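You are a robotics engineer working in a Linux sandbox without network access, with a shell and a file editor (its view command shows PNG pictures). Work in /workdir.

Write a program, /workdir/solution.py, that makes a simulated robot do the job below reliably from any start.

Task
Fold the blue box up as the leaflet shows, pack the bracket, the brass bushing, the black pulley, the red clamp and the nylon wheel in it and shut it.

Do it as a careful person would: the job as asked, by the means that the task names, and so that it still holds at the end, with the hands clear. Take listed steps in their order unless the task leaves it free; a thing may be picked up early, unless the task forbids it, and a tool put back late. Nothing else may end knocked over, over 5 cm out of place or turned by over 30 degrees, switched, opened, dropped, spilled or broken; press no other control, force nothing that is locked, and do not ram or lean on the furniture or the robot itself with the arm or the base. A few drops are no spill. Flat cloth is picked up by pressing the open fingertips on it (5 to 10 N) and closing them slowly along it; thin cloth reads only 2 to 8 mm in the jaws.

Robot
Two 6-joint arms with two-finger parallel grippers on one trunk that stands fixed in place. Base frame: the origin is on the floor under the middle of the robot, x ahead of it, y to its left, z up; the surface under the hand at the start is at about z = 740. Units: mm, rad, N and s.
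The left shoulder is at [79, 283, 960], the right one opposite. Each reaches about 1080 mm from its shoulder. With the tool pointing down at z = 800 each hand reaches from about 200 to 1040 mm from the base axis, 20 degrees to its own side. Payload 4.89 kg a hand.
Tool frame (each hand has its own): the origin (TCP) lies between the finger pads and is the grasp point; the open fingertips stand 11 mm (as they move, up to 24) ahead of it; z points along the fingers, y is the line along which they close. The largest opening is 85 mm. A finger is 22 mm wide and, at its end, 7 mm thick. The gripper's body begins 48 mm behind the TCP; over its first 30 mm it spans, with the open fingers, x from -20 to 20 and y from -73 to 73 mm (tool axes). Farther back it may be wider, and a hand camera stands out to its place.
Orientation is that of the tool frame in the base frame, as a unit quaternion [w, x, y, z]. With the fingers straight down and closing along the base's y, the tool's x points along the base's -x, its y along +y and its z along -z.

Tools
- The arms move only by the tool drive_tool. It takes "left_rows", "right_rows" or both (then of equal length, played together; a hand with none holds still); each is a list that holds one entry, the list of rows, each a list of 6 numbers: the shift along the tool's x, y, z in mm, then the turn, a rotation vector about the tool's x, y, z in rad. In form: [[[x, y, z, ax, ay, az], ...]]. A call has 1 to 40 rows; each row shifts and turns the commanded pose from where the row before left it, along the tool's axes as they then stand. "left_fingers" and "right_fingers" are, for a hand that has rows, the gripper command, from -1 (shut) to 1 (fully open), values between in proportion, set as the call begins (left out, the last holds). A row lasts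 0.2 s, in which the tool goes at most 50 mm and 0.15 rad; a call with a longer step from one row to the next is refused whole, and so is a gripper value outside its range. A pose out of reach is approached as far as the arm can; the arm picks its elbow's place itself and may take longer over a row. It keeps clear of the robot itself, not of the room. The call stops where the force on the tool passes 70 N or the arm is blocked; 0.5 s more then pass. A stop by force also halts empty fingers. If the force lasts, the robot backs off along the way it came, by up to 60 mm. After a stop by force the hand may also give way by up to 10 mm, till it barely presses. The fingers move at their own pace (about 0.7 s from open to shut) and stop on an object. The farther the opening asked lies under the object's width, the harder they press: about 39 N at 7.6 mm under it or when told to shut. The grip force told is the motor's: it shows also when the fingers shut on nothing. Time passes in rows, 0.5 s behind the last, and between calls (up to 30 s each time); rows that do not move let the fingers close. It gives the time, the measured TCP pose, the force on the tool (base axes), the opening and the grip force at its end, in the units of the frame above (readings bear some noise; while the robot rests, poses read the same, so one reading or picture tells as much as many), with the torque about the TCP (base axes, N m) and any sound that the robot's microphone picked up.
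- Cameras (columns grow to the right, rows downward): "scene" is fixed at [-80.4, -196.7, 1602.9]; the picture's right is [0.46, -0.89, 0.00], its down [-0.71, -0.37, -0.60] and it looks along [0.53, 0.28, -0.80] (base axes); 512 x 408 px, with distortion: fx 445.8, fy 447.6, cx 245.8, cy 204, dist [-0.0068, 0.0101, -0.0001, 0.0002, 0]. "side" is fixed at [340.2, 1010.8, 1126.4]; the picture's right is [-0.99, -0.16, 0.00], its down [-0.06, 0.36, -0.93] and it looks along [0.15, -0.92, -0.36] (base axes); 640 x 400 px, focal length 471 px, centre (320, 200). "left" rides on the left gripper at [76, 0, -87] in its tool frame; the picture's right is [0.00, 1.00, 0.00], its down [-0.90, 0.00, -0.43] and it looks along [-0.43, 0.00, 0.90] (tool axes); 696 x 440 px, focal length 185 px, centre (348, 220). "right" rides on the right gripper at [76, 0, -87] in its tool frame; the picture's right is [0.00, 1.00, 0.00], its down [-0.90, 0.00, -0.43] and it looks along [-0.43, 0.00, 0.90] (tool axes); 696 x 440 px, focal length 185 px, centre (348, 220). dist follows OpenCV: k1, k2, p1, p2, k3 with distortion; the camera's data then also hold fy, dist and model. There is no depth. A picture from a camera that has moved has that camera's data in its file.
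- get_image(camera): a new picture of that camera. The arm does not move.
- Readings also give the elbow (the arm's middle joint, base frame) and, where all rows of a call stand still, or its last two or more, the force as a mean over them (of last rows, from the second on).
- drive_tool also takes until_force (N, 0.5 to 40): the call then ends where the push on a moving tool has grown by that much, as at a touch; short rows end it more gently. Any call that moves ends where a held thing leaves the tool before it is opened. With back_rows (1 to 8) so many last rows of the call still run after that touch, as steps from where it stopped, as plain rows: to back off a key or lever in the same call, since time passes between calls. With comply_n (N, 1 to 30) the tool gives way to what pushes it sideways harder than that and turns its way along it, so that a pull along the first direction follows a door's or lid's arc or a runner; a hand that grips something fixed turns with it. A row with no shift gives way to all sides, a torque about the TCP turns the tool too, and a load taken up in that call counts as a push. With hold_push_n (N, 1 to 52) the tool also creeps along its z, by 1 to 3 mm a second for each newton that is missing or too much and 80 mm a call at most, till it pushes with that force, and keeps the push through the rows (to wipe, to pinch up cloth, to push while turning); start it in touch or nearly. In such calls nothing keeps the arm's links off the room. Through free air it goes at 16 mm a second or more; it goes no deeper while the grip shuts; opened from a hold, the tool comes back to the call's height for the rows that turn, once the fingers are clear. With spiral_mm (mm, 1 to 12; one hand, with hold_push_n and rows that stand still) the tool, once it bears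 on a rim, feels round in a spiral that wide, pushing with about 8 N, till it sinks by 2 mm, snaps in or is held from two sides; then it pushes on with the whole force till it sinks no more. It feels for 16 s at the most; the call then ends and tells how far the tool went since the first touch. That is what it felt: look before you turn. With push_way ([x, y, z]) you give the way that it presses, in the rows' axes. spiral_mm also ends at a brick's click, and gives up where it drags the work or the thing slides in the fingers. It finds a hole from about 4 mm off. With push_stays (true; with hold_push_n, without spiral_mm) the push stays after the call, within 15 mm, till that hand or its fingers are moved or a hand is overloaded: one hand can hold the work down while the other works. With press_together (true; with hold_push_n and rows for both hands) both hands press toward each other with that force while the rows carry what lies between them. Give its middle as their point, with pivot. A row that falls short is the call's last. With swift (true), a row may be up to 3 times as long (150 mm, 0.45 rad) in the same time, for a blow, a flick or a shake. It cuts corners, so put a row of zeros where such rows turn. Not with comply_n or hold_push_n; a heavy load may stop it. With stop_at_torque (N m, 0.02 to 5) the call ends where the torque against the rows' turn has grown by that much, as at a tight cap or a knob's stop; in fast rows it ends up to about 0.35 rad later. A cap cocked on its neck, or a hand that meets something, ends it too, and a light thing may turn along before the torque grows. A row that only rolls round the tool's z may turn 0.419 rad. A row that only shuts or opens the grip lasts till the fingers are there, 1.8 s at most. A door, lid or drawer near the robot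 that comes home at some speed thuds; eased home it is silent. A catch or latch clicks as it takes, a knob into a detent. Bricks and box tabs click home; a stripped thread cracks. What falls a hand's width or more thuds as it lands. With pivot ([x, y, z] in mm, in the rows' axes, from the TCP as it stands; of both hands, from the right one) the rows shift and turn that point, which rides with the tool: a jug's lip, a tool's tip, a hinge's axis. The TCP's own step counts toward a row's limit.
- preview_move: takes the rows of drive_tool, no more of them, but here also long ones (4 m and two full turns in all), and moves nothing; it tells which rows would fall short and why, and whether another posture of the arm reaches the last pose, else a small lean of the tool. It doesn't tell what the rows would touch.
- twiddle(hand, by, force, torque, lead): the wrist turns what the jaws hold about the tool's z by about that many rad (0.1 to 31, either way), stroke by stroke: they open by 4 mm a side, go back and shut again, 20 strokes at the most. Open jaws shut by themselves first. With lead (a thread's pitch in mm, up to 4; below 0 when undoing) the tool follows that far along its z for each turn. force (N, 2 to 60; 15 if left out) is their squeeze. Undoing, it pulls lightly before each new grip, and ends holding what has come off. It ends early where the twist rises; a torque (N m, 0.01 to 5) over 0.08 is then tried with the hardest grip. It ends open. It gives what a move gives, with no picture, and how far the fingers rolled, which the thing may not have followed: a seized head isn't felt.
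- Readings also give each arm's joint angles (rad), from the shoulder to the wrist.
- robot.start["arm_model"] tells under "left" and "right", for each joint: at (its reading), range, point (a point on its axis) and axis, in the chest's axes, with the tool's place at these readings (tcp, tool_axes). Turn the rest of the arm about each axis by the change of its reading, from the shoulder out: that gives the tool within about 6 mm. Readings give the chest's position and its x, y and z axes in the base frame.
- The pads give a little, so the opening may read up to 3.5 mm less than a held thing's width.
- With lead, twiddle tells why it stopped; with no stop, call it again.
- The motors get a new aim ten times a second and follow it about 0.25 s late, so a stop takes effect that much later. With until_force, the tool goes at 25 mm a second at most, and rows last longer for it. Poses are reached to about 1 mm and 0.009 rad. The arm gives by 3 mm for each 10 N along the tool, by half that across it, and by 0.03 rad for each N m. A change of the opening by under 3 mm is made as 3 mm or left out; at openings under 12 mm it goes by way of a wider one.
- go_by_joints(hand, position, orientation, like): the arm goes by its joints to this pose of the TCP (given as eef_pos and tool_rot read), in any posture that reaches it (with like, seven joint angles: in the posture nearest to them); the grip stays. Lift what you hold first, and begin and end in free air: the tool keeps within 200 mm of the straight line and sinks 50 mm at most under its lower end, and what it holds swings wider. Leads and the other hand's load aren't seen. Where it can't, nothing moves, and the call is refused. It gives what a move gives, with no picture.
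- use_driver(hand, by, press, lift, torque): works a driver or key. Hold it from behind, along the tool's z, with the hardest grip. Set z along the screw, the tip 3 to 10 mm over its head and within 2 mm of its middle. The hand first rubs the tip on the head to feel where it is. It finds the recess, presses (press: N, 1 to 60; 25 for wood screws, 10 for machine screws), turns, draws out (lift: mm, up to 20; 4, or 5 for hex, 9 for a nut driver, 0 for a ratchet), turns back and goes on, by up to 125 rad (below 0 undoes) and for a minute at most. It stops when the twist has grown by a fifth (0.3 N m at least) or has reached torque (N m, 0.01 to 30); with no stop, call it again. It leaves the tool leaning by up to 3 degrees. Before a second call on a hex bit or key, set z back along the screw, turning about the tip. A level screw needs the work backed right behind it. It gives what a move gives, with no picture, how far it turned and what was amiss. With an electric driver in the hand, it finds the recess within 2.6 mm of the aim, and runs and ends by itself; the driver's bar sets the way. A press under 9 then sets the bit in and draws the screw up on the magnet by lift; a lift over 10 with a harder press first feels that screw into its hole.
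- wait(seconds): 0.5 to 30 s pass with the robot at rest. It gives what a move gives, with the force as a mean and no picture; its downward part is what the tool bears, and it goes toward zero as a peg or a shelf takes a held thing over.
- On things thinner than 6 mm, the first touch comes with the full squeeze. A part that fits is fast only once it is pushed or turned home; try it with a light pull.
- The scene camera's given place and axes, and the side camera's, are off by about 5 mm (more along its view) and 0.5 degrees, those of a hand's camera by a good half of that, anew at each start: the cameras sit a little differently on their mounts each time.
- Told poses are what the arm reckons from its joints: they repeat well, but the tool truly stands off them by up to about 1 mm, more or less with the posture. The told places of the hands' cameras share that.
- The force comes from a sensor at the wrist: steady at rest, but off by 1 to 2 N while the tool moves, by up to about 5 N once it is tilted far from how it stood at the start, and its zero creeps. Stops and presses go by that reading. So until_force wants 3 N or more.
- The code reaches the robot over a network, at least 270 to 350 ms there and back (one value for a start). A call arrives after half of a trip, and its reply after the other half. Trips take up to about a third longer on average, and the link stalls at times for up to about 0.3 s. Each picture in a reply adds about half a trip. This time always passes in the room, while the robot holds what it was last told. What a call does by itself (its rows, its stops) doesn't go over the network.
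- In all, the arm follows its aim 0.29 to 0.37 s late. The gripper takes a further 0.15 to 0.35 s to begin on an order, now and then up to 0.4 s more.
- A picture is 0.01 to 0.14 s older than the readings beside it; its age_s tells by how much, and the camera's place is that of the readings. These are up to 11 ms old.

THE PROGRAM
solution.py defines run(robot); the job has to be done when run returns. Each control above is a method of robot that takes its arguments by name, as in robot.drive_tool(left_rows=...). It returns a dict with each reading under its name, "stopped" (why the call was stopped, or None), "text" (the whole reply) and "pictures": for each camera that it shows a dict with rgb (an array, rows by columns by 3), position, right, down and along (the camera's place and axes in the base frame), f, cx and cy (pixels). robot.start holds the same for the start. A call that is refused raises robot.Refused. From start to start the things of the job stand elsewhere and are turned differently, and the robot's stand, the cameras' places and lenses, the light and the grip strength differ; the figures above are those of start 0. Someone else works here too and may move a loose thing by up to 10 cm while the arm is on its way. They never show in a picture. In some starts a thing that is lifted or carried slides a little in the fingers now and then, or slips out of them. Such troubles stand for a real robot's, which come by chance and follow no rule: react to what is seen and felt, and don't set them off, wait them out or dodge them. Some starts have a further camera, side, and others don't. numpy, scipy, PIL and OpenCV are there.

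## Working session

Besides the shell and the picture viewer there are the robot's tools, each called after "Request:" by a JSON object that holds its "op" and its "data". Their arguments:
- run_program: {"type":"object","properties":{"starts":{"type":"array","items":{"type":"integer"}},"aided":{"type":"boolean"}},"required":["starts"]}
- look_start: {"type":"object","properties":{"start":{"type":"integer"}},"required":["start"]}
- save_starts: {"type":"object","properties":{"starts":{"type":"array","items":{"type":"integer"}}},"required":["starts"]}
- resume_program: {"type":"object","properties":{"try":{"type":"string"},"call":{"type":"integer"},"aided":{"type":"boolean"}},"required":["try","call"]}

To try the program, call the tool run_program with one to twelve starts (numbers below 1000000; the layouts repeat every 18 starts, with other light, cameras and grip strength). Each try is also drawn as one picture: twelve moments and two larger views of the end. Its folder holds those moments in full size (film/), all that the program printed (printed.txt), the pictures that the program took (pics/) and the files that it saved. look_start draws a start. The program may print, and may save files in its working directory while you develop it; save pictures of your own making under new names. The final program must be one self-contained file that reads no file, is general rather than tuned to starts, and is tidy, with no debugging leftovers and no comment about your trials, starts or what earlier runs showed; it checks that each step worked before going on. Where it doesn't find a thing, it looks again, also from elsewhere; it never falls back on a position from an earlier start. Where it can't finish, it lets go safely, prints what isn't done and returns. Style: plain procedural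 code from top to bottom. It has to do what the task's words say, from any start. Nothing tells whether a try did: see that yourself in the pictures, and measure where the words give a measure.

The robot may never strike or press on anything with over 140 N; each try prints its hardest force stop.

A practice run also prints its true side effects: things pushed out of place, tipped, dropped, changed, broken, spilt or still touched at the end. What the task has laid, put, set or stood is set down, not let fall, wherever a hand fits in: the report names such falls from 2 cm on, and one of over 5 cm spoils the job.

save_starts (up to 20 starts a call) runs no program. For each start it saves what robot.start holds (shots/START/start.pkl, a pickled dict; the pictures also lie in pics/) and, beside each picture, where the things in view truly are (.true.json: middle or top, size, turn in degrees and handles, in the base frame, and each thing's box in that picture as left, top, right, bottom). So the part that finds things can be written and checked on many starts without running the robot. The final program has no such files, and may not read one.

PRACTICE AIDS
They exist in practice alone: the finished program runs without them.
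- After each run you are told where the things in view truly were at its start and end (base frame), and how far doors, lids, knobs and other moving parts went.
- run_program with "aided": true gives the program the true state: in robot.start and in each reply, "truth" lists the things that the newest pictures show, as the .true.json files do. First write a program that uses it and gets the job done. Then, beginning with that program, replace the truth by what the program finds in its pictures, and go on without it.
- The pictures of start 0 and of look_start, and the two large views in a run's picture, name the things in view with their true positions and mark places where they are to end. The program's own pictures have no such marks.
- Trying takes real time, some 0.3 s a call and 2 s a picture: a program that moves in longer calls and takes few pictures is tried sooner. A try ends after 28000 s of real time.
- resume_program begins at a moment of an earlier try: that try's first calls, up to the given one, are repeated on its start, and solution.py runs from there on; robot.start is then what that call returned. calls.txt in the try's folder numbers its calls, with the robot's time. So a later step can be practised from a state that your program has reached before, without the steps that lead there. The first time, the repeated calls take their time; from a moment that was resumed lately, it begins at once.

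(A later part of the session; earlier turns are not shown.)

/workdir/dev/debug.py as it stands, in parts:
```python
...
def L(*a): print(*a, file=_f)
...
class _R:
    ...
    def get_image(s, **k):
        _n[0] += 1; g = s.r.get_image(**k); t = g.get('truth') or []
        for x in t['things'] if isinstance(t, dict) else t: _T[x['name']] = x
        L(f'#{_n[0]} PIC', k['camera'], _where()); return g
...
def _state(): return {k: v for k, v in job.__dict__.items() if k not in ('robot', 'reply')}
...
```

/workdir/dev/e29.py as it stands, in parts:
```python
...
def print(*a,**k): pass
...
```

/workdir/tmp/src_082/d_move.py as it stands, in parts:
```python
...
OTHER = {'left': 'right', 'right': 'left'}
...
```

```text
truly, at the start (base frame, mm): blue box middle [592.0, 297.0, 741.0], turned -29.0 degrees; bracket middle [428.0, 19.0, 749.0], turned -138.0 degrees; blue box inside top [593.0, 299.0, 743.0], turned -29.0 degrees; brass bushing middle [506.0, 100.0, 750.0], turned 101.0 degrees; black pulley middle [530.0, -81.0, 749.0], turned -20.0 degrees; red clamp middle [652.0, -77.0, 749.0], turned 10.0 degrees; nylon wheel middle [731.0, 44.0, 750.0], turned -142.0 degrees; blue box left side middle [491.0, 354.0, 741.0], turned to 0.0 degrees (shut 90.0, open 0.0); blue box left back ear middle [545.0, 451.0, 741.0], turned to 0.0 degrees (shut 90.0, open 0.0); blue box left front ear middle [436.0, 256.0, 741.0], turned to -0.0 degrees (shut 90.0, open 0.0); blue box back wall middle [646.0, 395.0, 741.0], turned to -0.0 degrees (shut 90.0, open 0.0); blue box front wall middle [538.0, 200.0, 741.0], turned to -0.0 degrees (shut 90.0, open 0.0); blue box wall top middle [524.0, 176.0, 741.0], turned to -0.0 degrees (shut 90.0, open 0.0); blue box left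 lid wing middle [607.0, 542.0, 741.0], turned to 0.0 degrees (shut 90.0, open 0.0); blue box inner wall middle [511.0, 152.0, 741.0], turned to -0.0 degrees (shut 90.0, open 0.0); blue box lid middle [698.0, 487.0, 741.0], turned to 0.0 degrees (shut 90.0, open 0.0)
truly, at the end (base frame, mm): blue box middle [532.0, 131.0, 741.0], turned -27.0 degrees; bracket middle [508.0, 180.0, 752.0], turned 153.0 degrees; blue box inside top [533.0, 133.0, 743.0], turned -27.0 degrees; brass bushing middle [548.0, 157.0, 753.0], turned 102.0 degrees; black pulley middle [589.0, 137.0, 752.0], turned -15.0 degrees; red clamp middle [486.0, 120.0, 752.0], turned -26.0 degrees; nylon wheel middle [552.0, 89.0, 753.0], turned -138.0 degrees; green work shirt middle [685.0, -444.0, 781.0], its own corners (two of the hem, then the upper outer ends) [[549.0, -400.0, 742.0], [685.0, -426.0, 741.0], [599.0, -521.0, 743.0], [615.0, -365.0, 741.0]], the middle of its top edge [824.0, -453.0, 749.0], 13% lying open; blue box left back ear middle [512.0, 233.0, 765.0], turned to 91.5 degrees (shut 90.0, open 0.0); black thumb nut middle [620.0, 728.0, 754.0], turned -90.0 degrees; bronze half nut middle [668.0, 728.0, 761.0], turned -90.0 degrees; blue box back wall middle [571.0, 210.0, 766.0], turned to 87.5 degrees (shut 90.0, open 0.0); blue box left lid wing middle [457.0, 173.0, 772.0], turned to 93.3 degrees (shut 90.0, open 0.0)
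truly, parts that move: blue box left side turns from 90 (shut) to 0 (open) degrees: 0 at the start, 0 to 152 on the way, 91.2 at the end; blue box left back ear turns from 90 (shut) to 0 (open) degrees: 0 at the start, -49.6 to 159.9 on the way, 91.5 at the end; blue box left front ear turns from 90 (shut) to 0 (open) degrees: -0 at the start, -49.7 to 154 on the way, 89.6 at the end; blue box back wall turns from 90 (shut) to 0 (open) degrees: -0 at the start, -0.1 to 90.6 on the way, 87.5 at the end; blue box front wall turns from 90 (shut) to 0 (open) degrees: -0 at the start, -0.1 to 91 on the way, 89.4 at the end; blue box wall top turns from 90 (shut) to 0 (open) degrees: -0 at the start, -0.1 to 98.9 on the way, 90.1 at the end; blue box left lid wing turns from 90 (shut) to 0 (open) degrees: 0 at the start, 0 to 157.8 on the way, 93.3 at the end; blue box inner wall turns from 90 (shut) to 0 (open) degrees: -0 at the start, -0 to 108.2 on the way, 89.1 at the end
While packing the brass bushing: the brass bushing is not in the fingers
The box is folded, packed and shut.

start 1015: the program ran to its end; ended at 931 s after 341 calls; force stops 0; side effects: none; picture: runs/083_start1015/film.png
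truly, at the start (base frame, mm): blue box middle [488.0, 174.0, 741.0], turned 0.0 degrees; bracket middle [604.0, -251.0, 749.0], turned -141.0 degrees; blue box inside top [488.0, 175.0, 743.0], turned 0.0 degrees; brass bushing middle [521.0, -115.0, 750.0], turned -24.0 degrees; black pulley middle [683.0, 27.0, 749.0], turned -100.0 degrees; red clamp middle [420.0, -113.0, 749.0], turned -100.0 degrees; nylon wheel middle [623.0, -101.0, 750.0], turned -8.0 degrees; box leaflet middle [837.0, 303.0, 873.0], turned -86.0 degrees; blue box right side middle [604.0, 173.0, 741.0], turned to 0.0 degrees (shut 90.0, open 0.0); blue box right back ear middle [604.0, 284.0, 741.0], turned to 0.0 degrees (shut 90.0, open 0.0); blue box right front ear middle [603.0, 61.0, 741.0], turned to -0.0 degrees (shut 90.0, open 0.0); blue box back wall middle [488.0, 285.0, 741.0], turned to -0.0 degrees (shut 90.0, open 0.0); blue box right lid wing middle [594.0, 394.0, 741.0], turned to 0.0 degrees (shut 90.0, open 0.0); blue box front wall middle [487.0, 62.0, 741.0], turned to -0.0 degrees (shut 90.0, open 0.0); blue box lid middle [488.0, 391.0, 741.0], turned to 0.0 degrees (shut 90.0, open 0.0); blue box wall top middle [487.0, 34.0, 741.0], turned to -0.0 degrees (shut 90.0, open 0.0)
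truly, at the end (base frame, mm): blue box middle [539.0, 136.0, 741.0], turned 0.0 degrees; bracket middle [491.0, 168.0, 752.0], turned -179.0 degrees; blue box inside top [539.0, 137.0, 743.0], turned 0.0 degrees; brass bushing middle [540.0, 168.0, 753.0], turned -23.0 degrees; black pulley middle [588.0, 168.0, 752.0], turned -101.0 degrees; red clamp middle [503.0, 108.0, 752.0], turned -180.0 degrees; nylon wheel middle [574.0, 107.0, 753.0], turned -8.0 degrees; green work shirt middle [685.0, -544.0, 781.0], its own corners (two of the hem, then the upper outer ends) [[549.0, -500.0, 742.0], [685.0, -526.0, 741.0], [599.0, -620.0, 743.0], [615.0, -465.0, 741.0]], the middle of its top edge [824.0, -553.0, 749.0], 13% lying open; black thumb nut middle [620.0, 628.0, 754.0], turned -90.0 degrees; bronze half nut middle [668.0, 628.0, 761.0], turned -90.0 degrees; black thumb nut middle [620.0, 688.0, 754.0], turned -90.0 degrees; bronze half nut middle [668.0, 688.0, 761.0], turned -90.0 degrees; blue box back wall middle [539.0, 223.0, 766.0], turned to 87.7 degrees (shut 90.0, open 0.0); blue box left back ear middle [475.0, 217.0, 766.0], turned to 92.9 degrees (shut 90.0, open 0.0); brass thumb nut middle [620.0, 748.0, 754.0], turned -90.0 degrees; blue box right back ear middle [603.0, 219.0, 766.0], turned to 90.8 degrees (shut 90.0, open 0.0)
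truly, parts that move: blue box right side turns from 90 (shut) to 0 (open) degrees: 0 at the start, 0 to 151.1 on the way, 90.7 at the end; blue box right back ear turns from 90 (shut) to 0 (open) degrees: 0 at the start, -46 to 157.3 on the way, 90.8 at the end; blue box right front ear turns from 90 (shut) to 0 (open) degrees: -0 at the start, -46.1 to 153.2 on the way, 89.6 at the end; blue box back wall turns from 90 (shut) to 0 (open) degrees: -0 at the start, -0.1 to 90.6 on the way, 87.7 at the end; blue box right lid wing turns from 90 (shut) to 0 (open) degrees: 0 at the start, 0 to 161.1 on the way, 95.3 at the end; blue box front wall turns from 90 (shut) to 0 (open) degrees: -0 at the start, -0.1 to 91 on the way, 89.4 at the end; blue box lid turns from 90 (shut) to 0 (open) degrees: 0 at the start, -1.2 to 91.8 on the way, 91.8 at the end; blue box wall top turns from 90 (shut) to 0 (open) degrees: -0 at the start, -0 to 98.6 on the way, 90.2 at the end
The box is folded, packed and shut.

start 1016: the program ran to its end; ended at 1040 s after 401 calls; force stops 0; side effects: none; picture: runs/083_start1016/film.png
truly, at the start (base frame, mm): blue box middle [404.0, 252.0, 741.0], turned 9.0 degrees; bracket middle [357.0, -180.0, 749.0], turned -155.0 degrees; blue box inside top [403.0, 254.0, 743.0], turned 9.0 degrees; brass bushing middle [584.0, -53.0, 750.0], turned -174.0 degrees; black pulley middle [505.0, -139.0, 749.0], turned 21.0 degrees; red clamp middle [497.0, -22.0, 749.0], turned -148.0 degrees; nylon wheel middle [389.0, -15.0, 750.0], turned -59.0 degrees; box leaflet middle [785.0, 228.0, 873.0], turned -76.0 degrees; blue box right back ear middle [501.0, 380.0, 741.0], turned to 0.0 degrees (shut 90.0, open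 0.0); green work shirt middle [535.0, -444.0, 781.0], its own corners (two of the hem, then the upper outer ends) [[399.0, -400.0, 742.0], [535.0, -426.0, 741.0], [449.0, -521.0, 743.0], [465.0, -365.0, 741.0]], the middle of its top edge [674.0, -453.0, 749.0], 13% lying open; blue box right side middle [518.0, 270.0, 741.0], turned to 0.0 degrees (shut 90.0, open 0.0); blue box right lid wing middle [474.0, 487.0, 741.0], turned to 0.0 degrees (shut 90.0, open 0.0); blue box right front ear middle [536.0, 159.0, 741.0], turned to -0.0 degrees (shut 90.0, open 0.0); blue box inner wall middle [430.0, 88.0, 741.0], turned to -0.0 degrees (shut 90.0, open 0.0); blue box back wall middle [386.0, 362.0, 741.0], turned to -0.0 degrees (shut 90.0, open 0.0); graduated collar middle [742.0, 724.0, 783.0], turned -90.0 degrees
truly, at the end (base frame, mm): blue box middle [538.0, 47.0, 741.0], turned 13.0 degrees; bracket middle [486.0, 67.0, 752.0], turned -166.0 degrees; blue box inside top [537.0, 49.0, 743.0], turned 13.0 degrees; brass bushing middle [533.0, 77.0, 753.0], turned -171.0 degrees; black pulley middle [579.0, 88.0, 752.0], turned 26.0 degrees; red clamp middle [509.0, 10.0, 752.0], turned -167.0 degrees; nylon wheel middle [579.0, 26.0, 753.0], turned -58.0 degrees; green work shirt middle [535.0, -444.0, 781.0], its own corners (two of the hem, then the upper outer ends) [[399.0, -400.0, 742.0], [535.0, -426.0, 741.0], [449.0, -521.0, 743.0], [465.0, -365.0, 741.0]], the middle of its top edge [674.0, -453.0, 749.0], 13% lying open; bronze half nut middle [518.0, 728.0, 761.0], turned -90.0 degrees; black thumb nut middle [470.0, 728.0, 754.0], turned -90.0 degrees; bronze half nut middle [518.0, 788.0, 761.0], turned -90.0 degrees; black thumb nut middle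 [470.0, 788.0, 754.0], turned -90.0 degrees
truly, parts that move: blue box right back ear turns from 90 (shut) to 0 (open) degrees: 0 at the start, -46.9 to 158.6 on the way, 90.9 at the end; blue box right side turns from 90 (shut) to 0 (open) degrees: 0 at the start, 0 to 151.3 on the way, 90.3 at the end; blue box right lid wing turns from 90 (shut) to 0 (open) degrees: 0 at the start, 0 to 162.5 on the way, 96.2 at the end; blue box right front ear turns from 90 (shut) to 0 (open) degrees: -0 at the start, -47 to 152.2 on the way, 89.6 at the end; blue box inner wall turns from 90 (shut) to 0 (open) degrees: -0 at the start, -0 to 107.1 on the way, 90.3 at the end; blue box back wall turns from 90 (shut) to 0 (open) degrees: -0 at the start, -0 to 90.6 on the way, 87.7 at the end; blue box wall top turns from 90 (shut) to 0 (open) degrees: -0 at the start, -0.2 to 98.4 on the way, 88.8 at the end; blue box lid turns from 90 (shut) to 0 (open) degrees: 0 at the start, -1.8 to 93.3 on the way, 93.3 at the end
The box is folded, packed and shut.

start 1017: the program ran to its end; ended at 1059 s after 381 calls; force stops 1, the hardest at 70 N; side effects: none; picture: runs/083_start1017/film.png
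truly, at the start (base frame, mm): blue box middle [410.0, 106.0, 741.0], turned 0.0 degrees; bracket middle [498.0, -163.0, 749.0], turned 109.0 degrees; blue box inside top [410.0, 108.0, 743.0], turned 0.0 degrees; brass bushing middle [222.0, -127.0, 750.0], turned 120.0 degrees; black pulley middle [338.0, -347.0, 749.0], turned -83.0 degrees; red clamp middle [563.0, -248.0, 749.0], turned 65.0 degrees; nylon wheel middle [371.0, -175.0, 750.0], turned -57.0 degrees; box leaflet middle [735.0, 21.0, 873.0], turned -101.0 degrees; blue box right side middle [526.0, 107.0, 741.0], turned to 0.0 degrees (shut 90.0, open 0.0); blue box right front ear middle [527.0, -6.0, 741.0], turned to -0.0 degrees (shut 90.0, open 0.0); blue box right back ear middle [525.0, 218.0, 741.0], turned to 0.0 degrees (shut 90.0, open 0.0); blue box front wall middle [411.0, -5.0, 741.0], turned to -0.0 degrees (shut 90.0, open 0.0); blue box wall top middle [411.0, -33.0, 741.0], turned to -0.0 degrees (shut 90.0, open 0.0); blue box inner wall middle [411.0, -60.0, 741.0], turned to 0.0 degrees (shut 90.0, open 0.0); blue box back wall middle [410.0, 217.0, 741.0], turned to -0.0 degrees (shut 90.0, open 0.0); green work shirt middle [535.0, -644.0, 781.0], its own corners (two of the hem, then the upper outer ends) [[399.0, -600.0, 742.0], [535.0, -626.0, 741.0], [449.0, -721.0, 743.0], [465.0, -565.0, 741.0]], the middle of its top edge [674.0, -653.0, 749.0], 13% lying open
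truly, at the end (base frame, mm): blue box middle [410.0, 96.0, 741.0], turned -26.0 degrees; bracket middle [380.0, 145.0, 752.0], turned 154.0 degrees; blue box inside top [411.0, 97.0, 743.0], turned -26.0 degrees; brass bushing middle [425.0, 123.0, 753.0], turned 133.0 degrees; black pulley middle [468.0, 102.0, 752.0], turned -77.0 degrees; red clamp middle [365.0, 85.0, 752.0], turned -26.0 degrees; nylon wheel middle [430.0, 54.0, 753.0], turned -53.0 degrees; bronze half nut middle [518.0, 528.0, 761.0], turned -90.0 degrees; black thumb nut middle [470.0, 528.0, 754.0], turned -90.0 degrees; bronze half nut middle [518.0, 588.0, 761.0], turned -90.0 degrees; green work shirt middle [535.0, -644.0, 781.0], its own corners (two of the hem, then the upper outer ends) [[399.0, -600.0, 742.0], [535.0, -626.0, 741.0], [449.0, -721.0, 743.0], [465.0, -565.0, 741.0]], the middle of its top edge [674.0, -653.0, 749.0], 13% lying open; black thumb nut middle [470.0, 588.0, 754.0], turned -90.0 degrees; short lead screw middle [568.0, 618.0, 763.0], turned 180.0 degrees; brass thumb nut middle [470.0, 648.0, 754.0], turned -90.0 degrees; long lead screw middle [614.0, 618.0, 763.0], turned 180.0 degrees; slide parts board middle [610.0, 618.0, 766.0], turned -90.0 degrees
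truly, parts that move: blue box right side turns from 90 (shut) to 0 (open) degrees: 0 at the start, 0 to 150.8 on the way, 91.1 at the end; blue box right front ear turns from 90 (shut) to 0 (open) degrees: -0 at the start, -44.8 to 153.1 on the way, 89.6 at the end; blue box right back ear turns from 90 (shut) to 0 (open) degrees: 0 at the start, -44.8 to 161.7 on the way, 92.6 at the end; blue box front wall turns from 90 (shut) to 0 (open) degrees: -0 at the start, -0 to 90.9 on the way, 89.4 at the end; blue box wall top turns from 90 (shut) to 0 (open) degrees: -0 at the start, -0 to 98.9 on the way, 89.5 at the end; blue box inner wall turns from 90 (shut) to 0 (open) degrees: 0 at the start, 0 to 107.7 on the way, 89.7 at the end; blue box back wall turns from 90 (shut) to 0 (open) degrees: -0 at the start, -0.1 to 90.6 on the way, 87.7 at the end; blue box lid flap turns from 90 (shut) to 0 (open) degrees: 0 at the start, -0.9 to 127.2 on the way, 87.5 at the end
While getting ready: stopped in row 18 (left hand): the force on the tool passed its limit at 70 N (the readings are from after the stop); the commanded pose is now the measured one
The box is folded, packed and shut.

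start 1018: the program ran to its end; ended at 1058 s after 390 calls; force stops 0; side effects: none; picture: runs/083_start1018/film.png
truly, at the start (base frame, mm): blue box middle [464.0, 230.0, 741.0], turned 29.0 degrees; bracket middle [423.0, -68.0, 749.0], turned -111.0 degrees; blue box inside top [464.0, 231.0, 743.0], turned 29.0 degrees; brass bushing middle [653.0, -149.0, 750.0], turned -109.0 degrees; black pulley middle [352.0, -165.0, 749.0], turned -113.0 degrees; red clamp middle [696.0, -89.0, 749.0], turned 130.0 degrees; nylon wheel middle [490.0, -217.0, 750.0], turned -98.0 degrees; box leaflet middle [783.0, 259.0, 873.0], turned -82.0 degrees; green work shirt middle [635.0, -494.0, 781.0], its own corners (two of the hem, then the upper outer ends) [[499.0, -450.0, 742.0], [635.0, -476.0, 741.0], [549.0, -571.0, 743.0], [565.0, -415.0, 741.0]], the middle of its top edge [774.0, -503.0, 749.0], 13% lying open; blue box right side middle [566.0, 286.0, 741.0], turned to 0.0 degrees (shut 90.0, open 0.0); blue box right front ear middle [620.0, 187.0, 741.0], turned to -0.0 degrees (shut 90.0, open 0.0); blue box right back ear middle [513.0, 383.0, 741.0], turned to 0.0 degrees (shut 90.0, open 0.0); blue box front wall middle [518.0, 132.0, 741.0], turned to -0.0 degrees (shut 90.0, open 0.0); blue box wall top middle [532.0, 108.0, 741.0], turned to -0.0 degrees (shut 90.0, open 0.0); blue box inner wall middle [545.0, 84.0, 741.0], turned to -0.0 degrees (shut 90.0, open 0.0); blue box back wall middle [411.0, 327.0, 741.0], turned to -0.0 degrees (shut 90.0, open 0.0)
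truly, at the end (base frame, mm): blue box middle [483.0, 38.0, 741.0], turned -5.0 degrees; bracket middle [437.0, 76.0, 752.0], turned 175.0 degrees; blue box inside top [483.0, 40.0, 743.0], turned -5.0 degrees; brass bushing middle [488.0, 71.0, 753.0], turned -105.0 degrees; black pulley middle [534.0, 67.0, 752.0], turned -108.0 degrees; red clamp middle [445.0, 13.0, 752.0], turned 175.0 degrees; nylon wheel middle [515.0, 8.0, 753.0], turned -93.0 degrees; green work shirt middle [635.0, -494.0, 781.0], its own corners (two of the hem, then the upper outer ends) [[499.0, -450.0, 742.0], [635.0, -476.0, 741.0], [549.0, -571.0, 743.0], [565.0, -415.0, 741.0]], the middle of its top edge [774.0, -503.0, 749.0], 13% lying open; black thumb nut middle [570.0, 678.0, 754.0], turned -90.0 degrees; bronze half nut middle [618.0, 678.0, 761.0], turned -90.0 degrees; black thumb nut middle [570.0, 738.0, 754.0], turned -90.0 degrees; bronze half nut middle [618.0, 738.0, 761.0], turned -90.0 degrees; brass thumb nut middle [570.0, 798.0, 754.0], turned -90.0 degrees
truly, parts that move: blue box right side turns from 90 (shut) to 0 (open) degrees: 0 at the start, 0 to 150.8 on the way, 91.1 at the end; blue box right front ear turns from 90 (shut) to 0 (open) degrees: -0 at the start, -45 to 156.2 on the way, 89.6 at the end; blue box right back ear turns from 90 (shut) to 0 (open) degrees: 0 at the start, -45 to 159.4 on the way, 91.2 at the end; blue box front wall turns from 90 (shut) to 0 (open) degrees: -0 at the start, -0.1 to 91.1 on the way, 89.4 at the end; blue box wall top turns from 90 (shut) to 0 (open) degrees: -0 at the start, -0.2 to 98.8 on the way, 89.1 at the end; blue box inner wall turns from 90 (shut) to 0 (open) degrees: -0 at the start, -0 to 107.8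 on the way, 90.1 at the end; blue box back wall turns from 90 (shut) to 0 (open) degrees: -0 at the start, -0.1 to 90.6 on the way, 87.7 at the end; blue box right lid wing turns from 90 (shut) to 0 (open) degrees: 0 at the start, 0 to 161.6 on the way, 95.7 at the end
The box is folded, packed and shut.

start 1019: the program ran to its end; ended at 960 s after 350 calls; force stops 0; side effects: none; picture: runs/083_start1019/film.png
truly, at the start (base frame, mm): blue box middle [536.0, 21.0, 741.0], turned 4.0 degrees; bracket middle [365.0, -305.0, 749.0], turned -146.0 degrees; blue box inside top [535.0, 23.0, 743.0], turned 4.0 degrees; brass bushing middle [690.0, -301.0, 750.0], turned 30.0 degrees; black pulley middle [384.0, -219.0, 749.0], turned 117.0 degrees; red clamp middle [631.0, -262.0, 749.0], turned -92.0 degrees; nylon wheel middle [469.0, -275.0, 750.0], turned -34.0 degrees; blue box back wall middle [527.0, 132.0, 741.0], turned to -0.0 degrees (shut 90.0, open 0.0); blue box right back ear middle [643.0, 141.0, 741.0], turned to 0.0 degrees (shut 90.0, open 0.0); blue box right side middle [651.0, 30.0, 741.0], turned to 0.0 degrees (shut 90.0, open 0.0); green work shirt middle [635.0, -644.0, 781.0], its own corners (two of the hem, then the upper outer ends) [[499.0, -600.0, 742.0], [635.0, -626.0, 741.0], [549.0, -721.0, 743.0], [565.0, -565.0, 741.0]], the middle of its top edge [774.0, -653.0, 749.0], 13% lying open; blue box left back ear middle [412.0, 123.0, 741.0], turned to 0.0 degrees (shut 90.0, open 0.0); box leaflet middle [797.0, 156.0, 873.0], turned -93.0 degrees; blue box lid middle [519.0, 238.0, 741.0], turned to 0.0 degrees (shut 90.0, open 0.0); blue box left side middle [420.0, 13.0, 741.0], turned to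 0.0 degrees (shut 90.0, open 0.0); blue box right lid wing middle [625.0, 249.0, 741.0], turned to 0.0 degrees (shut 90.0, open 0.0)
truly, at the end (base frame, mm): blue box middle [499.0, 37.0, 741.0], turned -3.0 degrees; bracket middle [452.0, 71.0, 752.0], turned 177.0 degrees; blue box inside top [499.0, 38.0, 743.0], turned -3.0 degrees; brass bushing middle [502.0, 68.0, 753.0], turned 19.0 degrees; black pulley middle [551.0, 65.0, 752.0], turned 114.0 degrees; red clamp middle [460.0, 10.0, 752.0], turned -4.0 degrees; nylon wheel middle [533.0, 6.0, 753.0], turned -38.0 degrees; black thumb nut middle [570.0, 528.0, 754.0], turned -90.0 degrees; bronze half nut middle [618.0, 528.0, 761.0], turned -90.0 degrees; black thumb nut middle [570.0, 588.0, 754.0], turned -90.0 degrees; bronze half nut middle [618.0, 588.0, 761.0], turned -90.0 degrees; green work shirt middle [635.0, -644.0, 781.0], its own corners (two of the hem, then the upper outer ends) [[499.0, -600.0, 742.0], [635.0, -626.0, 741.0], [549.0, -721.0, 743.0], [565.0, -565.0, 741.0]], the middle of its top edge [774.0, -653.0, 749.0], 13% lying open; brass thumb nut middle [570.0, 648.0, 754.0], turned -90.0 degrees; wing lock screw middle [618.0, 648.0, 766.0], turned -90.0 degrees; short lead screw middle [668.0, 618.0, 763.0], turned 180.0 degrees; long lead screw middle [714.0, 618.0, 763.0], turned 180.0 degrees
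truly, parts that move: blue box back wall turns from 90 (shut) to 0 (open) degrees: -0 at the start, -0.1 to 90.6 on the way, 87.8 at the end; blue box right back ear turns from 90 (shut) to 0 (open) degrees: 0 at the start, -48.6 to 159.6 on the way, 91.6 at the end; blue box right side turns from 90 (shut) to 0 (open) degrees: 0 at the start, 0 to 151.8 on the way, 91 at the end; blue box left back ear turns from 90 (shut) to 0 (open) degrees: 0 at the start, -41.9 to 163.6 on the way, 92.9 at the end; blue box lid turns from 90 (shut) to 0 (open) degrees: 0 at the start, -1.2 to 93.5 on the way, 93.5 at the end; blue box left side turns from 90 (shut) to 0 (open) degrees: 0 at the start, 0 to 150 on the way, 90.9 at the end; blue box right lid wing turns from 90 (shut) to 0 (open) degrees: 0 at the start, 0 to 162.5 on the way, 96.2 at the end; blue box front wall turns from 90 (shut) to 0 (open) degrees: -0 at the start, -0.1 to 90.9 on the way, 89.4 at the end
The box is folded, packed and shut.
```

```bash
cd /workdir && cp solution.py tmp/solution_083.py; rm -rf tmp/src_083; cp -r src tmp/src_083; for s in 1009 1017; do echo "--- $s"; head -75 runs/083_start$s/calls.txt | cut -c1-220; done
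```

```text
--- 1009
1 1.4 s drive_tool
2 3.6 s drive_tool
3 6.6 s drive_tool
4 10.1 s drive_tool
5 10.4 s get_image
6 14.2 s drive_tool
7 14.5 s get_image
8 19.1 s drive_tool
9 19.4 s get_image
10 23.5 s drive_tool
11 27.1 s drive_tool
12 27.4 s get_image
13 31.2 s drive_tool
14 31.5 s get_image
15 36.1 s drive_tool
16 36.4 s get_image
17 40.5 s drive_tool
18 48.4 s drive_tool
19 48.7 s get_image
20 50.9 s drive_tool
21 53.1 s drive_tool
22 55.9 s drive_tool
23 57.5 s drive_tool
24 59.7 s drive_tool
25 61.4 s drive_tool
26 63.6 s drive_tool
27 65.4 s drive_tool
28 67.0 s drive_tool
29 69.6 s drive_tool
30 69.9 s get_image
31 72.1 s drive_tool
32 74.2 s drive_tool
33 76.4 s drive_tool
34 78.0 s drive_tool
35 81.0 s drive_tool
36 82.7 s drive_tool
37 84.8 s drive_tool
38 86.6 s drive_tool
39 88.2 s drive_tool
40 90.7 s drive_tool
41 91.1 s get_image
42 93.4 s drive_tool
43 95.6 s drive_tool
44 97.9 s drive_tool
45 99.5 s drive_tool
46 101.7 s drive_tool
47 103.0 s drive_tool
48 105.3 s drive_tool
49 106.9 s drive_tool
50 108.7 s drive_tool
51 111.1 s drive_tool
52 114.6 s drive_tool
53 115.0 s get_image
54 118.7 s drive_tool
55 119.1 s get_image
56 123.7 s drive_tool
57 124.0 s get_image
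58 128.1 s drive_tool
59 131.7 s drive_tool
60 132.0 s get_image
61 135.8 s drive_tool
62 136.1 s get_image
63 140.7 s drive_tool
64 141.0 s get_image
65 145.2 s drive_tool
66 151.6 s drive_tool
67 151.9 s get_image
68 154.3 s drive_tool
69 156.4 s drive_tool
70 158.6 s drive_tool
71 160.2 s drive_tool
72 164.2 s drive_tool
73 166.0 s drive_tool
74 168.1 s drive_tool
75 169.9 s drive_tool
--- 1017
1 1.5 s drive_tool
2 3.4 s drive_tool
3 6.8 s drive_tool
4 10.5 s drive_tool
5 10.8 s get_image
6 14.7 s drive_tool
7 15.1 s get_image
8 19.6 s drive_tool
9 20.0 s get_image
10 24.2 s drive_tool
11 27.8 s drive_tool
12 28.2 s get_image
13 32.0 s drive_tool
14 32.3 s get_image
15 36.9 s drive_tool
16 37.3 s get_image
17 41.5 s drive_tool
18 49.0 s drive_tool
19 49.4 s get_image
20 52.0 s drive_tool
21 54.2 s drive_tool
22 56.6 s drive_tool
23 58.2 s drive_tool
24 60.2 s drive_tool
25 62.0 s drive_tool
26 64.2 s drive_tool
27 66.0 s drive_tool
28 67.6 s drive_tool
29 70.0 s drive_tool
30 73.0 s drive_tool
31 75.2 s drive_tool
32 77.6 s drive_tool
33 81.8 s drive_tool
34 83.8 s drive_tool
35 86.2 s drive_tool
36 90.5 s drive_tool
37 92.7 s drive_tool
38 94.8 s drive_tool
39 98.4 s drive_tool
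40 100.9 s drive_tool
41 104.5 s drive_tool
42 104.9 s get_image
43 108.7 s drive_tool
44 109.1 s get_image
45 113.6 s drive_tool
46 114.0 s get_image
47 118.1 s drive_tool
48 121.8 s drive_tool
49 122.1 s get_image
50 126.0 s drive_tool
51 126.3 s get_image
52 130.9 s drive_tool
53 131.3 s get_image
54 135.5 s drive_tool
55 141.8 s drive_tool
56 144.0 s drive_tool
57 146.4 s drive_tool
58 150.6 s drive_tool
59 152.8 s drive_tool
60 155.2 s drive_tool
61 158.1 s drive_tool
62 159.6 s drive_tool
63 161.0 s drive_tool
64 162.8 s drive_tool
65 166.4 s drive_tool
66 169.0 s drive_tool
67 169.3 s get_image
68 172.4 s drive_tool
69 175.4 s drive_tool
70 177.6 s drive_tool
71 180.0 s drive_tool
72 184.2 s drive_tool
73 186.5 s drive_tool
74 188.9 s drive_tool
75 190.5 s drive_tool
```

View /workdir/runs/083_start1017/film.png

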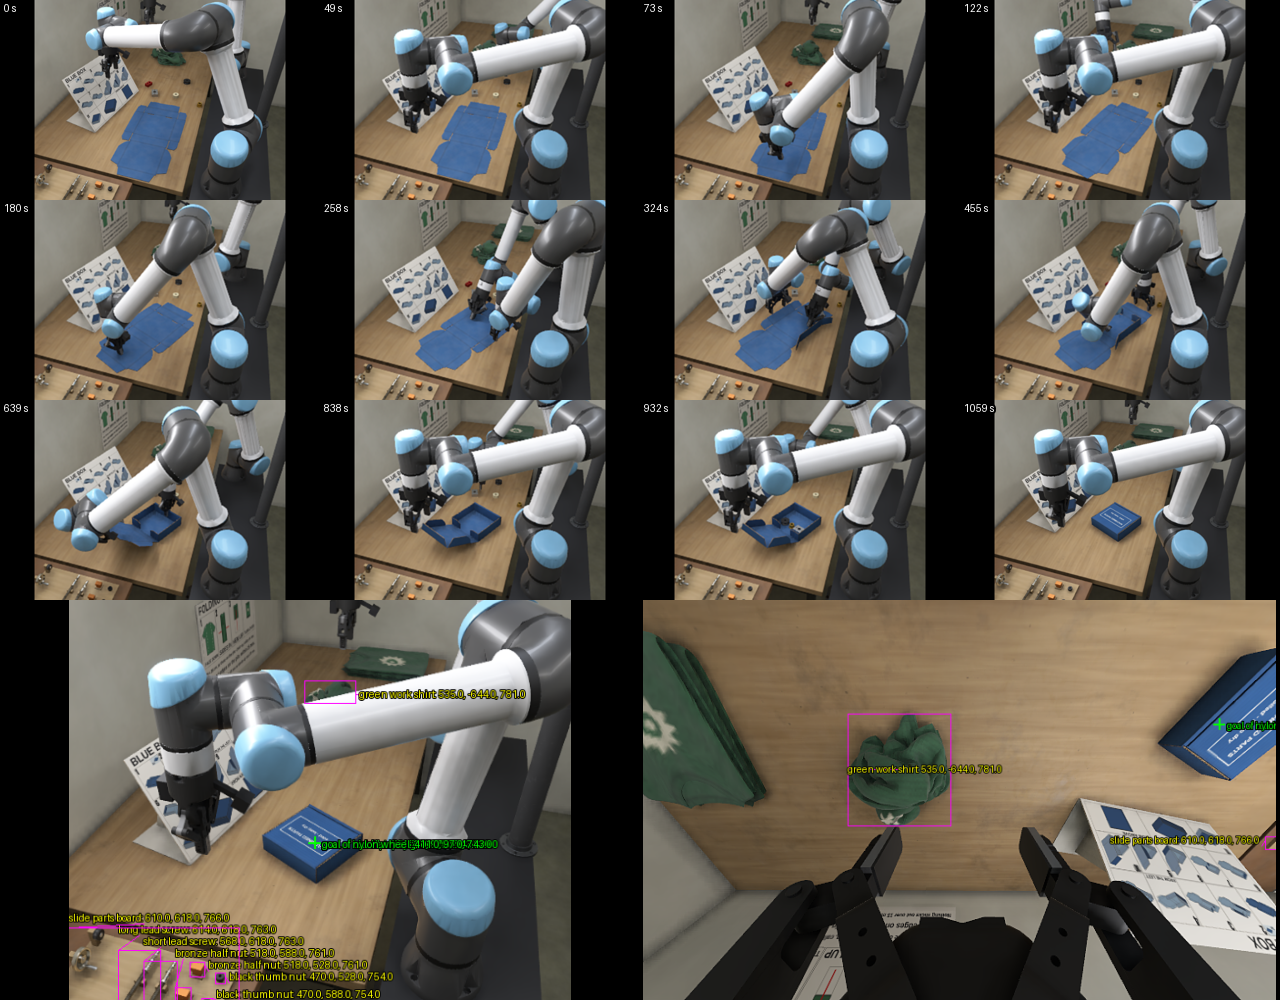

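View /workdir/runs/083_start1009/film.png

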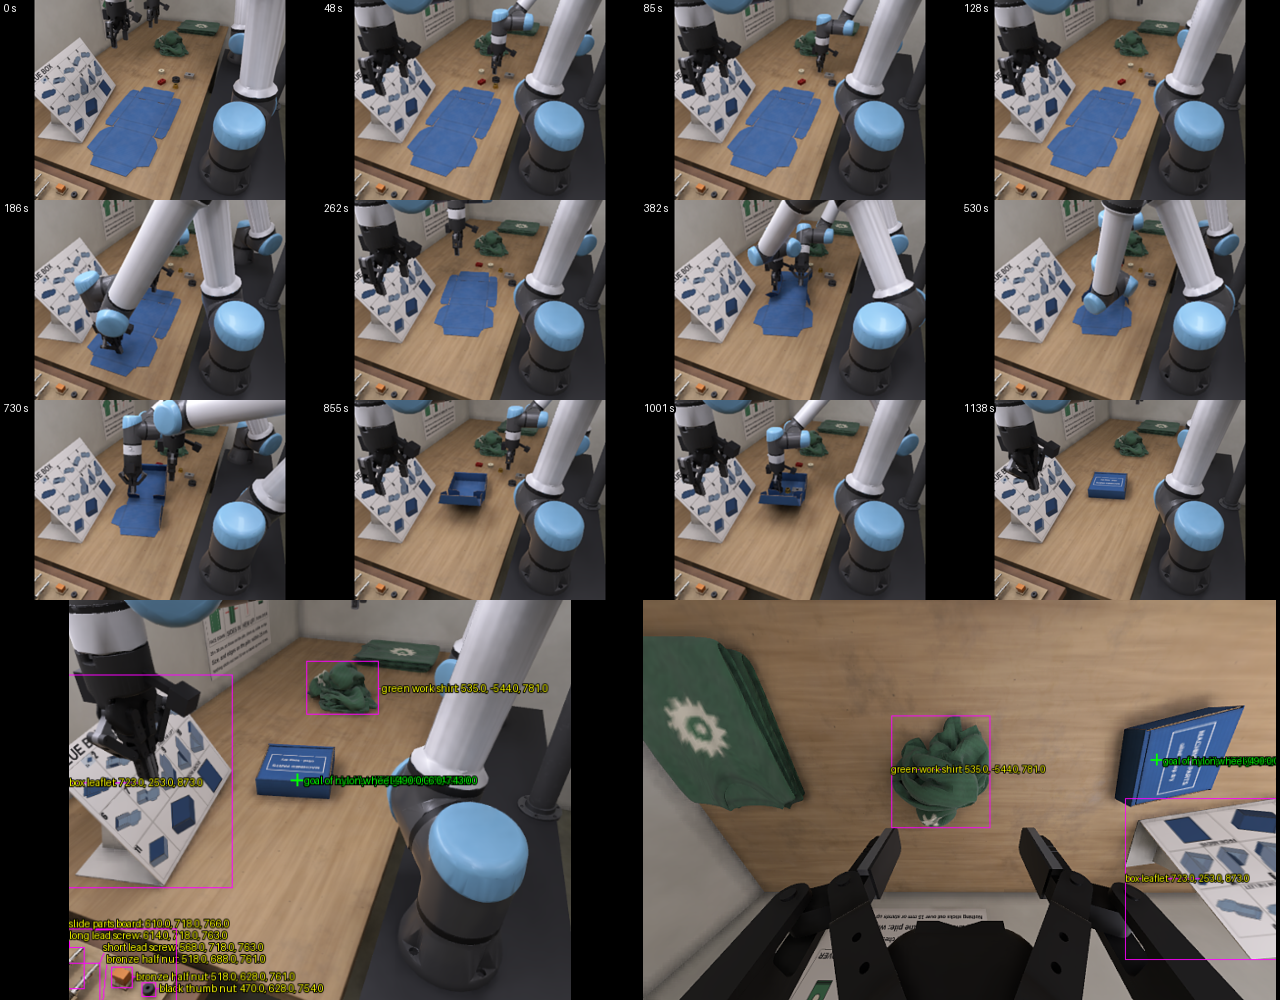

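```bash
cd /workdir && cat tmp/mk.sh; cat dev/probe.py; cat > tmp/x3.py <<'E'

STEPS = [('getting ready', lambda: None)]
_dt = _R.drive_tool
def _dt2(s, **k):
    r = _dt(s, **k)
    if r['stopped'] and 'limit' in r['stopped']:
        L('   TEXT', r['text'][:1500])
        for h in OTHER: L('   ', h, r[h + '_eef_pos'], r[h + '_joint angles'] if h + '_joint angles' in r else '', r[h + '_elbow'])
        for c in ('scene', 'left', 'right'): s.r.get_image(camera=c); _n[0] += 1
        _pk.dump(_state(), open('stop.pkl', 'wb'))
    return r
_R.drive_tool = _dt2
E
tmp/mk.sh tmp/x3.py
```

```text
#!/bin/sh
cd /workdir; cat src/*.py dev/debug.py dev/probe.py $1 > solution.py


def _state_of(path): return _pk.load(open('/workdir/runs/' + path, 'rb'))[1]
def T(tag='', cams=('right',)):
    for c in cams: g = job.robot.get_image(camera=c)
    t = g.get('truth') or []
    t = t['things'] if isinstance(t, dict) else t
    b = [x for x in t if x['name'] == 'blue box']
    L('   TRUTH', tag, base_to_box(job.pose, b[0]['centre'])[:2] if b else '', ' '.join(f"{''.join(w[0] for w in x['name'][9:].split())}={x['now']:.1f}" for x in sorted(t, key=lambda x: x['name']) if x['name'].startswith('blue box') and abs(x.get('now', 0)) > 1.5 and (x.get('now') > 0 or 'ear' not in x['name'])))
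def _begin(robot, path):
    job.__dict__.update(_state_of(path)); job.robot = _R(robot); job.reply = robot.start
def _loop(first, last=99):
    surveyed = True
    for number, (title, step, *arguments) in list(enumerate(STEPS))[first:last]:
        for _ in range(4):
            try:
                if not surveyed:
                    survey(); make_room(); surveyed = True
                step(*arguments); break
            except Trouble as trouble:
                print(f'While {title}: {trouble}'); L('== TROUBLE', trouble); withdraw(); surveyed = False
        else:
            print('Not done', title); return
    withdraw()
def P(tag=''):
    L('== PARTS', tag, *[f"{n}:{base_to_box(job.pose, _T[n]['centre'])} yaw {_T[n].get('yaw')} tilt {_T[n].get('tilt')}" for n in PARTS if n in _T and (not tag or n == tag)])
```

Request:
{"op": "run_program", "data": {"starts": [1009,1017], "aided": true}}

```text
start 1009: the program ran to its end; ended at 202 s after 90 calls; force stops 0; side effects: none; picture: runs/084_start1009/film.png
truly, at the start (base frame, mm): blue box middle [433.0, 171.0, 741.0], turned 1.0 degrees; bracket middle [318.0, -206.0, 749.0], turned 0.0 degrees; blue box inside top [433.0, 172.0, 743.0], turned 1.0 degrees; brass bushing middle [360.0, -72.0, 750.0], turned 18.0 degrees; black pulley middle [378.0, -138.0, 749.0], turned 129.0 degrees; red clamp middle [445.0, -87.0, 749.0], turned -112.0 degrees; nylon wheel middle [485.0, -194.0, 750.0], turned 177.0 degrees; green work shirt middle [535.0, -544.0, 781.0], its own corners (two of the hem, then the upper outer ends) [[399.0, -500.0, 742.0], [535.0, -526.0, 741.0], [449.0, -620.0, 743.0], [465.0, -465.0, 741.0]], the middle of its top edge [674.0, -553.0, 749.0], 13%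 lying open; box leaflet middle [723.0, 253.0, 873.0], turned -78.0 degrees; blue box right side middle [549.0, 173.0, 741.0], turned to 0.0 degrees (shut 90.0, open 0.0); blue box right front ear middle [551.0, 60.0, 741.0], turned to -0.0 degrees (shut 90.0, open 0.0); blue box front wall middle [435.0, 59.0, 741.0], turned to -0.0 degrees (shut 90.0, open 0.0); blue box right back ear middle [547.0, 283.0, 741.0], turned to 0.0 degrees (shut 90.0, open 0.0); blue box wall top middle [435.0, 32.0, 741.0], turned to -0.0 degrees (shut 90.0, open 0.0); blue box back wall middle [431.0, 282.0, 741.0], turned to -0.0 degrees (shut 90.0, open 0.0); blue box inner wall middle [436.0, 4.0, 741.0], turned to 0.0 degrees (shut 90.0, open 0.0)
truly, at the end (base frame, mm): blue box middle [476.0, -3.0, 742.0], turned 15.0 degrees; bracket middle [318.0, -206.0, 749.0], turned 0.0 degrees; blue box inside top [476.0, -2.0, 743.0], turned 15.0 degrees; brass bushing middle [384.0, -248.0, 750.0], turned 22.0 degrees; black pulley middle [284.0, -132.0, 749.0], turned 130.0 degrees; red clamp middle [518.0, -281.0, 749.0], turned 180.0 degrees; nylon wheel middle [446.0, -276.0, 750.0], turned 177.0 degrees; green work shirt middle [535.0, -544.0, 781.0], its own corners (two of the hem, then the upper outer ends) [[399.0, -500.0, 742.0], [535.0, -526.0, 741.0], [449.0, -620.0, 743.0], [465.0, -465.0, 741.0]], the middle of its top edge [674.0, -553.0, 749.0], 13% lying open; bronze half nut middle [518.0, 628.0, 761.0], turned -90.0 degrees; black thumb nut middle [470.0, 628.0, 754.0], turned -90.0 degrees; bronze half nut middle [518.0, 688.0, 761.0], turned -90.0 degrees; black thumb nut middle [470.0, 688.0, 754.0], turned -90.0 degrees; short lead screw middle [568.0, 718.0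, 763.0], turned 180.0 degrees; blue box lid flap middle [393.0, 304.0, 742.0], turned to 0.2 degrees (shut 90.0, open 0.0); wing lock screw middle [518.0, 748.0, 766.0], turned -90.0 degrees; long lead screw middle [614.0, 718.0, 763.0], turned 180.0 degrees
truly, parts that move: blue box right side turns from 90 (shut) to 0 (open) degrees: 0 at the start, 0 to 0.1 on the way, 0.1 at the end; blue box right front ear turns from 90 (shut) to 0 (open) degrees: -0 at the start, -0 to 0.1 on the way, 0.1 at the end; blue box front wall turns from 90 (shut) to 0 (open) degrees: -0 at the start, -0 to -0 on the way, -0 at the end; blue box right back ear turns from 90 (shut) to 0 (open) degrees: 0 at the start, 0 to 0 on the way, 0 at the end; blue box wall top turns from 90 (shut) to 0 (open) degrees: -0 at the start, -0.2 to 0.3 on the way, -0.2 at the end; blue box back wall turns from 90 (shut) to 0 (open) degrees: -0 at the start, -0 to -0 on the way, -0 at the end; blue box inner wall turns from 90 (shut) to 0 (open) degrees: 0 at the start, 0 to 0.2 on the way, 0.2 at the end; blue box lid flap turns from 90 (shut) to 0 (open) degrees: 0 at the start, 0 to 0.2 on the way, 0.2 at the end
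The box is folded, packed and shut.

start 1017: the program ran to its end; ended at 139 s after 57 calls; force stops 0; side effects: none; picture: runs/084_start1017/film.png
truly, at the start (base frame, mm): blue box middle [410.0, 106.0, 741.0], turned 0.0 degrees; bracket middle [498.0, -163.0, 749.0], turned 109.0 degrees; blue box inside top [410.0, 108.0, 743.0], turned 0.0 degrees; brass bushing middle [222.0, -127.0, 750.0], turned 120.0 degrees; black pulley middle [338.0, -347.0, 749.0], turned -83.0 degrees; red clamp middle [563.0, -248.0, 749.0], turned 65.0 degrees; nylon wheel middle [371.0, -175.0, 750.0], turned -57.0 degrees; box leaflet middle [735.0, 21.0, 873.0], turned -101.0 degrees; blue box right side middle [526.0, 107.0, 741.0], turned to 0.0 degrees (shut 90.0, open 0.0); blue box right front ear middle [527.0, -6.0, 741.0], turned to -0.0 degrees (shut 90.0, open 0.0); blue box right back ear middle [525.0, 218.0, 741.0], turned to 0.0 degrees (shut 90.0, open 0.0); blue box front wall middle [411.0, -5.0, 741.0], turned to -0.0 degrees (shut 90.0, open 0.0); blue box wall top middle [411.0, -33.0, 741.0], turned to -0.0 degrees (shut 90.0, open 0.0); blue box inner wall middle [411.0, -60.0, 741.0], turned to 0.0 degrees (shut 90.0, open 0.0); blue box back wall middle [410.0, 217.0, 741.0], turned to -0.0 degrees (shut 90.0, open 0.0); green work shirt middle [535.0, -644.0, 781.0], its own corners (two of the hem, then the upper outer ends) [[399.0, -600.0, 742.0], [535.0, -626.0, 741.0], [449.0, -721.0, 743.0], [465.0, -565.0, 741.0]], the middle of its top edge [674.0, -653.0, 749.0], 13% lying open
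truly, at the end (base frame, mm): blue box middle [404.0, 99.0, 742.0], turned -27.0 degrees; bracket middle [498.0, -163.0, 749.0], turned 109.0 degrees; blue box inside top [405.0, 100.0, 743.0], turned -27.0 degrees; brass bushing middle [222.0, -127.0, 750.0], turned 120.0 degrees; black pulley middle [388.0, -328.0, 749.0], turned -82.0 degrees; red clamp middle [563.0, -248.0, 749.0], turned 65.0 degrees; nylon wheel middle [371.0, -175.0, 750.0], turned -57.0 degrees; bronze half nut middle [518.0, 528.0, 761.0], turned -90.0 degrees; black thumb nut middle [470.0, 528.0, 754.0], turned -90.0 degrees; bronze half nut middle [518.0, 588.0, 761.0], turned -90.0 degrees; black thumb nut middle [470.0, 588.0, 754.0], turned -90.0 degrees; green work shirt middle [535.0, -644.0, 781.0], its own corners (two of the hem, then the upper outer ends) [[399.0, -600.0, 742.0], [535.0, -626.0, 741.0], [449.0, -721.0, 743.0], [465.0, -565.0, 741.0]], the middle of its top edge [674.0, -653.0, 749.0], 13% lying open; wing lock screw middle [518.0, 648.0, 766.0], turned -90.0 degrees; short lead screw middle [568.0, 618.0, 763.0], turned 180.0 degrees; brass thumb nut middle [470.0, 648.0, 754.0], turned -90.0 degrees; long lead screw middle [614.0, 618.0, 763.0], turned 180.0 degrees
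truly, parts that move: blue box right side turns from 90 (shut) to 0 (open) degrees: 0 at the start, 0 to 0 on the way, 0 at the end; blue box right front ear turns from 90 (shut) to 0 (open) degrees: -0 at the start, -0 to 0.1 on the way, 0.1 at the end; blue box right back ear turns from 90 (shut) to 0 (open) degrees: 0 at the start, 0 to 0 on the way, 0 at the end; blue box front wall turns from 90 (shut) to 0 (open) degrees: -0 at the start, -0 to -0 on the way, -0 at the end; blue box wall top turns from 90 (shut) to 0 (open) degrees: -0 at the start, -0 to 0.9 on the way, 0.9 at the end; blue box inner wall turns from 90 (shut) to 0 (open) degrees: 0 at the start, 0 to 0 on the way, -0 at the end; blue box back wall turns from 90 (shut) to 0 (open) degrees: -0 at the start, -0 to -0 on the way, -0 at the end; blue box lid flap turns from 90 (shut) to 0 (open) degrees: 0 at the start, 0 to 0.3 on the way, 0.3 at the end
The box is folded, packed and shut.
```

```bash
cd /workdir && cat > tmp/x4.py <<'E'

def run(robot):
    r = robot.start
    print(r['text'][:2500])
    for c in ('scene', 'side', 'left', 'right'):
        try: robot.get_image(camera=c)
        except Exception as e: print(c, e)
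E
tmp/mk.sh tmp/x4.py; grep -E "slide_box|==" runs/084_start1017/log.txt | cut -c1-200
```

```text
== survey [409.3 105.2 739.6   0.5] err [-0.7 -0.8  0.5] true  {'bracket': array([ 498., -163.,  -74.]), 'brass bushing': array([ 221., -128.,    0.]), 'black pulley': array([ 338., -349.,    0.]), 'r
== take right black pulley [ 337.5 -348.     0. ]
#28 68s make_room>slide_box>park>rise R [   8.8 -433.5  164.4] F [-0.7  0.1  0.2] w 55.3   
#29 70s make_room>slide_box>park R [  66.  -605.6  321.6] F [-0.5  0.2  1.3] w 55.3   
#30 73s make_room>slide_box L [-12.4 261.1  36.1] F [-0.6  0.6 -0.3] w 0.0   
#31 76s make_room>slide_box>descend L [-10.7 260.6  15.1] F [0.  0.9 0.6] w 0.0   
#32 78s make_room>slide_box>press L [-10.7 260.5   5.4] F [-2.6 -0.3 10.2] w 0.0   
#33 82s make_room>slide_box R [  -0.2 -115.1   31.8] F [-0.9  0.7  1.1] w 0.0   
#34 84s make_room>slide_box>descend R [  -0.  -115.3   11. ] F [-0.3 -0.4  1. ] w 0.0   
#35 87s make_room>slide_box>press R [  -0.3 -115.6    2.9] F [-2.  -1.2  9.2] w 0.0   
#36 92s make_room>slide_box L [154.5 196.7   5.2] F [-5.1  3.8 13.2] w 0.0   
#36 92s make_room>slide_box R [-84.7 -91.3   3.1] F [ 1.5 -1.4  8.1] w 0.0   
#37 93s make_room>slide_box>rise L [ 56.5 253.3  36.5] F [-0.4 -0.2 -0.5] w 0.0   
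#38 95s make_room>slide_box>rise R [ -33.5 -110.5   36.8] F [-0.8 -0.9  0.5] w 0.0   
#39 96s make_room>slide_box>park>rise R [ -33.6 -110.2  160.3] F [-1.1 -1.   0.3] w 0.0   
#40 100s make_room>slide_box>park R [ 338.4 -495.3  317.5] F [-0.5  0.1  0.7] w 0.0   
#41 103s make_room>slide_box>look L [ 55.2  99.4 248.8] F [-0.2  0.2  0.1] w 85.2   
#42 PIC left make_room>slide_box>look
== slide_box goal [404.   96.  739.6 -27. ] [408.8 102.7 739.7 -24.5] err [-0.2 -2.3  0.5] true 
#43 106s make_room>slide_box>park L [-99.  390.9 329.1] F [ 0.2 -0.2  0. ] w 85.2   
#44 109s make_room>slide_box L [-10.4 259.9  35.4] F [-0.3  0.5  0.4] w 0.0   
#45 112s make_room>slide_box>descend L [-10.5 260.   13.6] F [-0.4  0.1  0.4] w 0.0   
#46 114s make_room>slide_box>press L [-10.6 260.    5.3] F [-2.3 -0.2  8.8] w 0.0   
#47 118s make_room>slide_box R [  -0.9 -116.9   31.5] F [-0.9 -0.1  1. ] w 0.0   
#48 120s make_room>slide_box>descend R [  -0.1 -115.    11.6] F [-0.5 -0.9  1.4] w 0.0   
#49 123s make_room>slide_box>press R [   0.5 -114.4    2.6] F [-0.8 -3.  11.5] w 0.0   
#50 124s make_room>slide_box L [  2.9 250.6   5.5] F [-4.5  2.4  8.9] w 0.0   
#50 124s make_room>slide_box R [  -8.6 -123.7    3.3] F [2.  2.7 8.9] w 0.0   
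#51 126s make_room>slide_box>rise L [  3.5 256.7  36.6] F [-0.6 -0.1 -0.1] w 0.0   
#52 127s make_room>slide_box>rise R [  -2.9 -118.2   36.6] F [-0.5 -0.9 -0.2] w 0.0   
#53 129s make_room>slide_box>park>rise R [  -3.3 -117.7  160. ] F [-0.8 -1.2  0.5] w 0.0   
#54 132s make_room>slide_box>park R [ 339.8 -495.   318.2] F [-0.8 -0.4  0.4] w 0.0   
#55 135s make_room>slide_box>look L [ 55.2  99.4 248.7] F [-0.5  0.4 -0.1] w 85.2   
#56 PIC left make_room>slide_box>look
== slide_box goal [404.   96.  739.6 -27. ] [403.8  96.6 739.5 -26.9] err [-0.2 -2.4  0.1] true 
```

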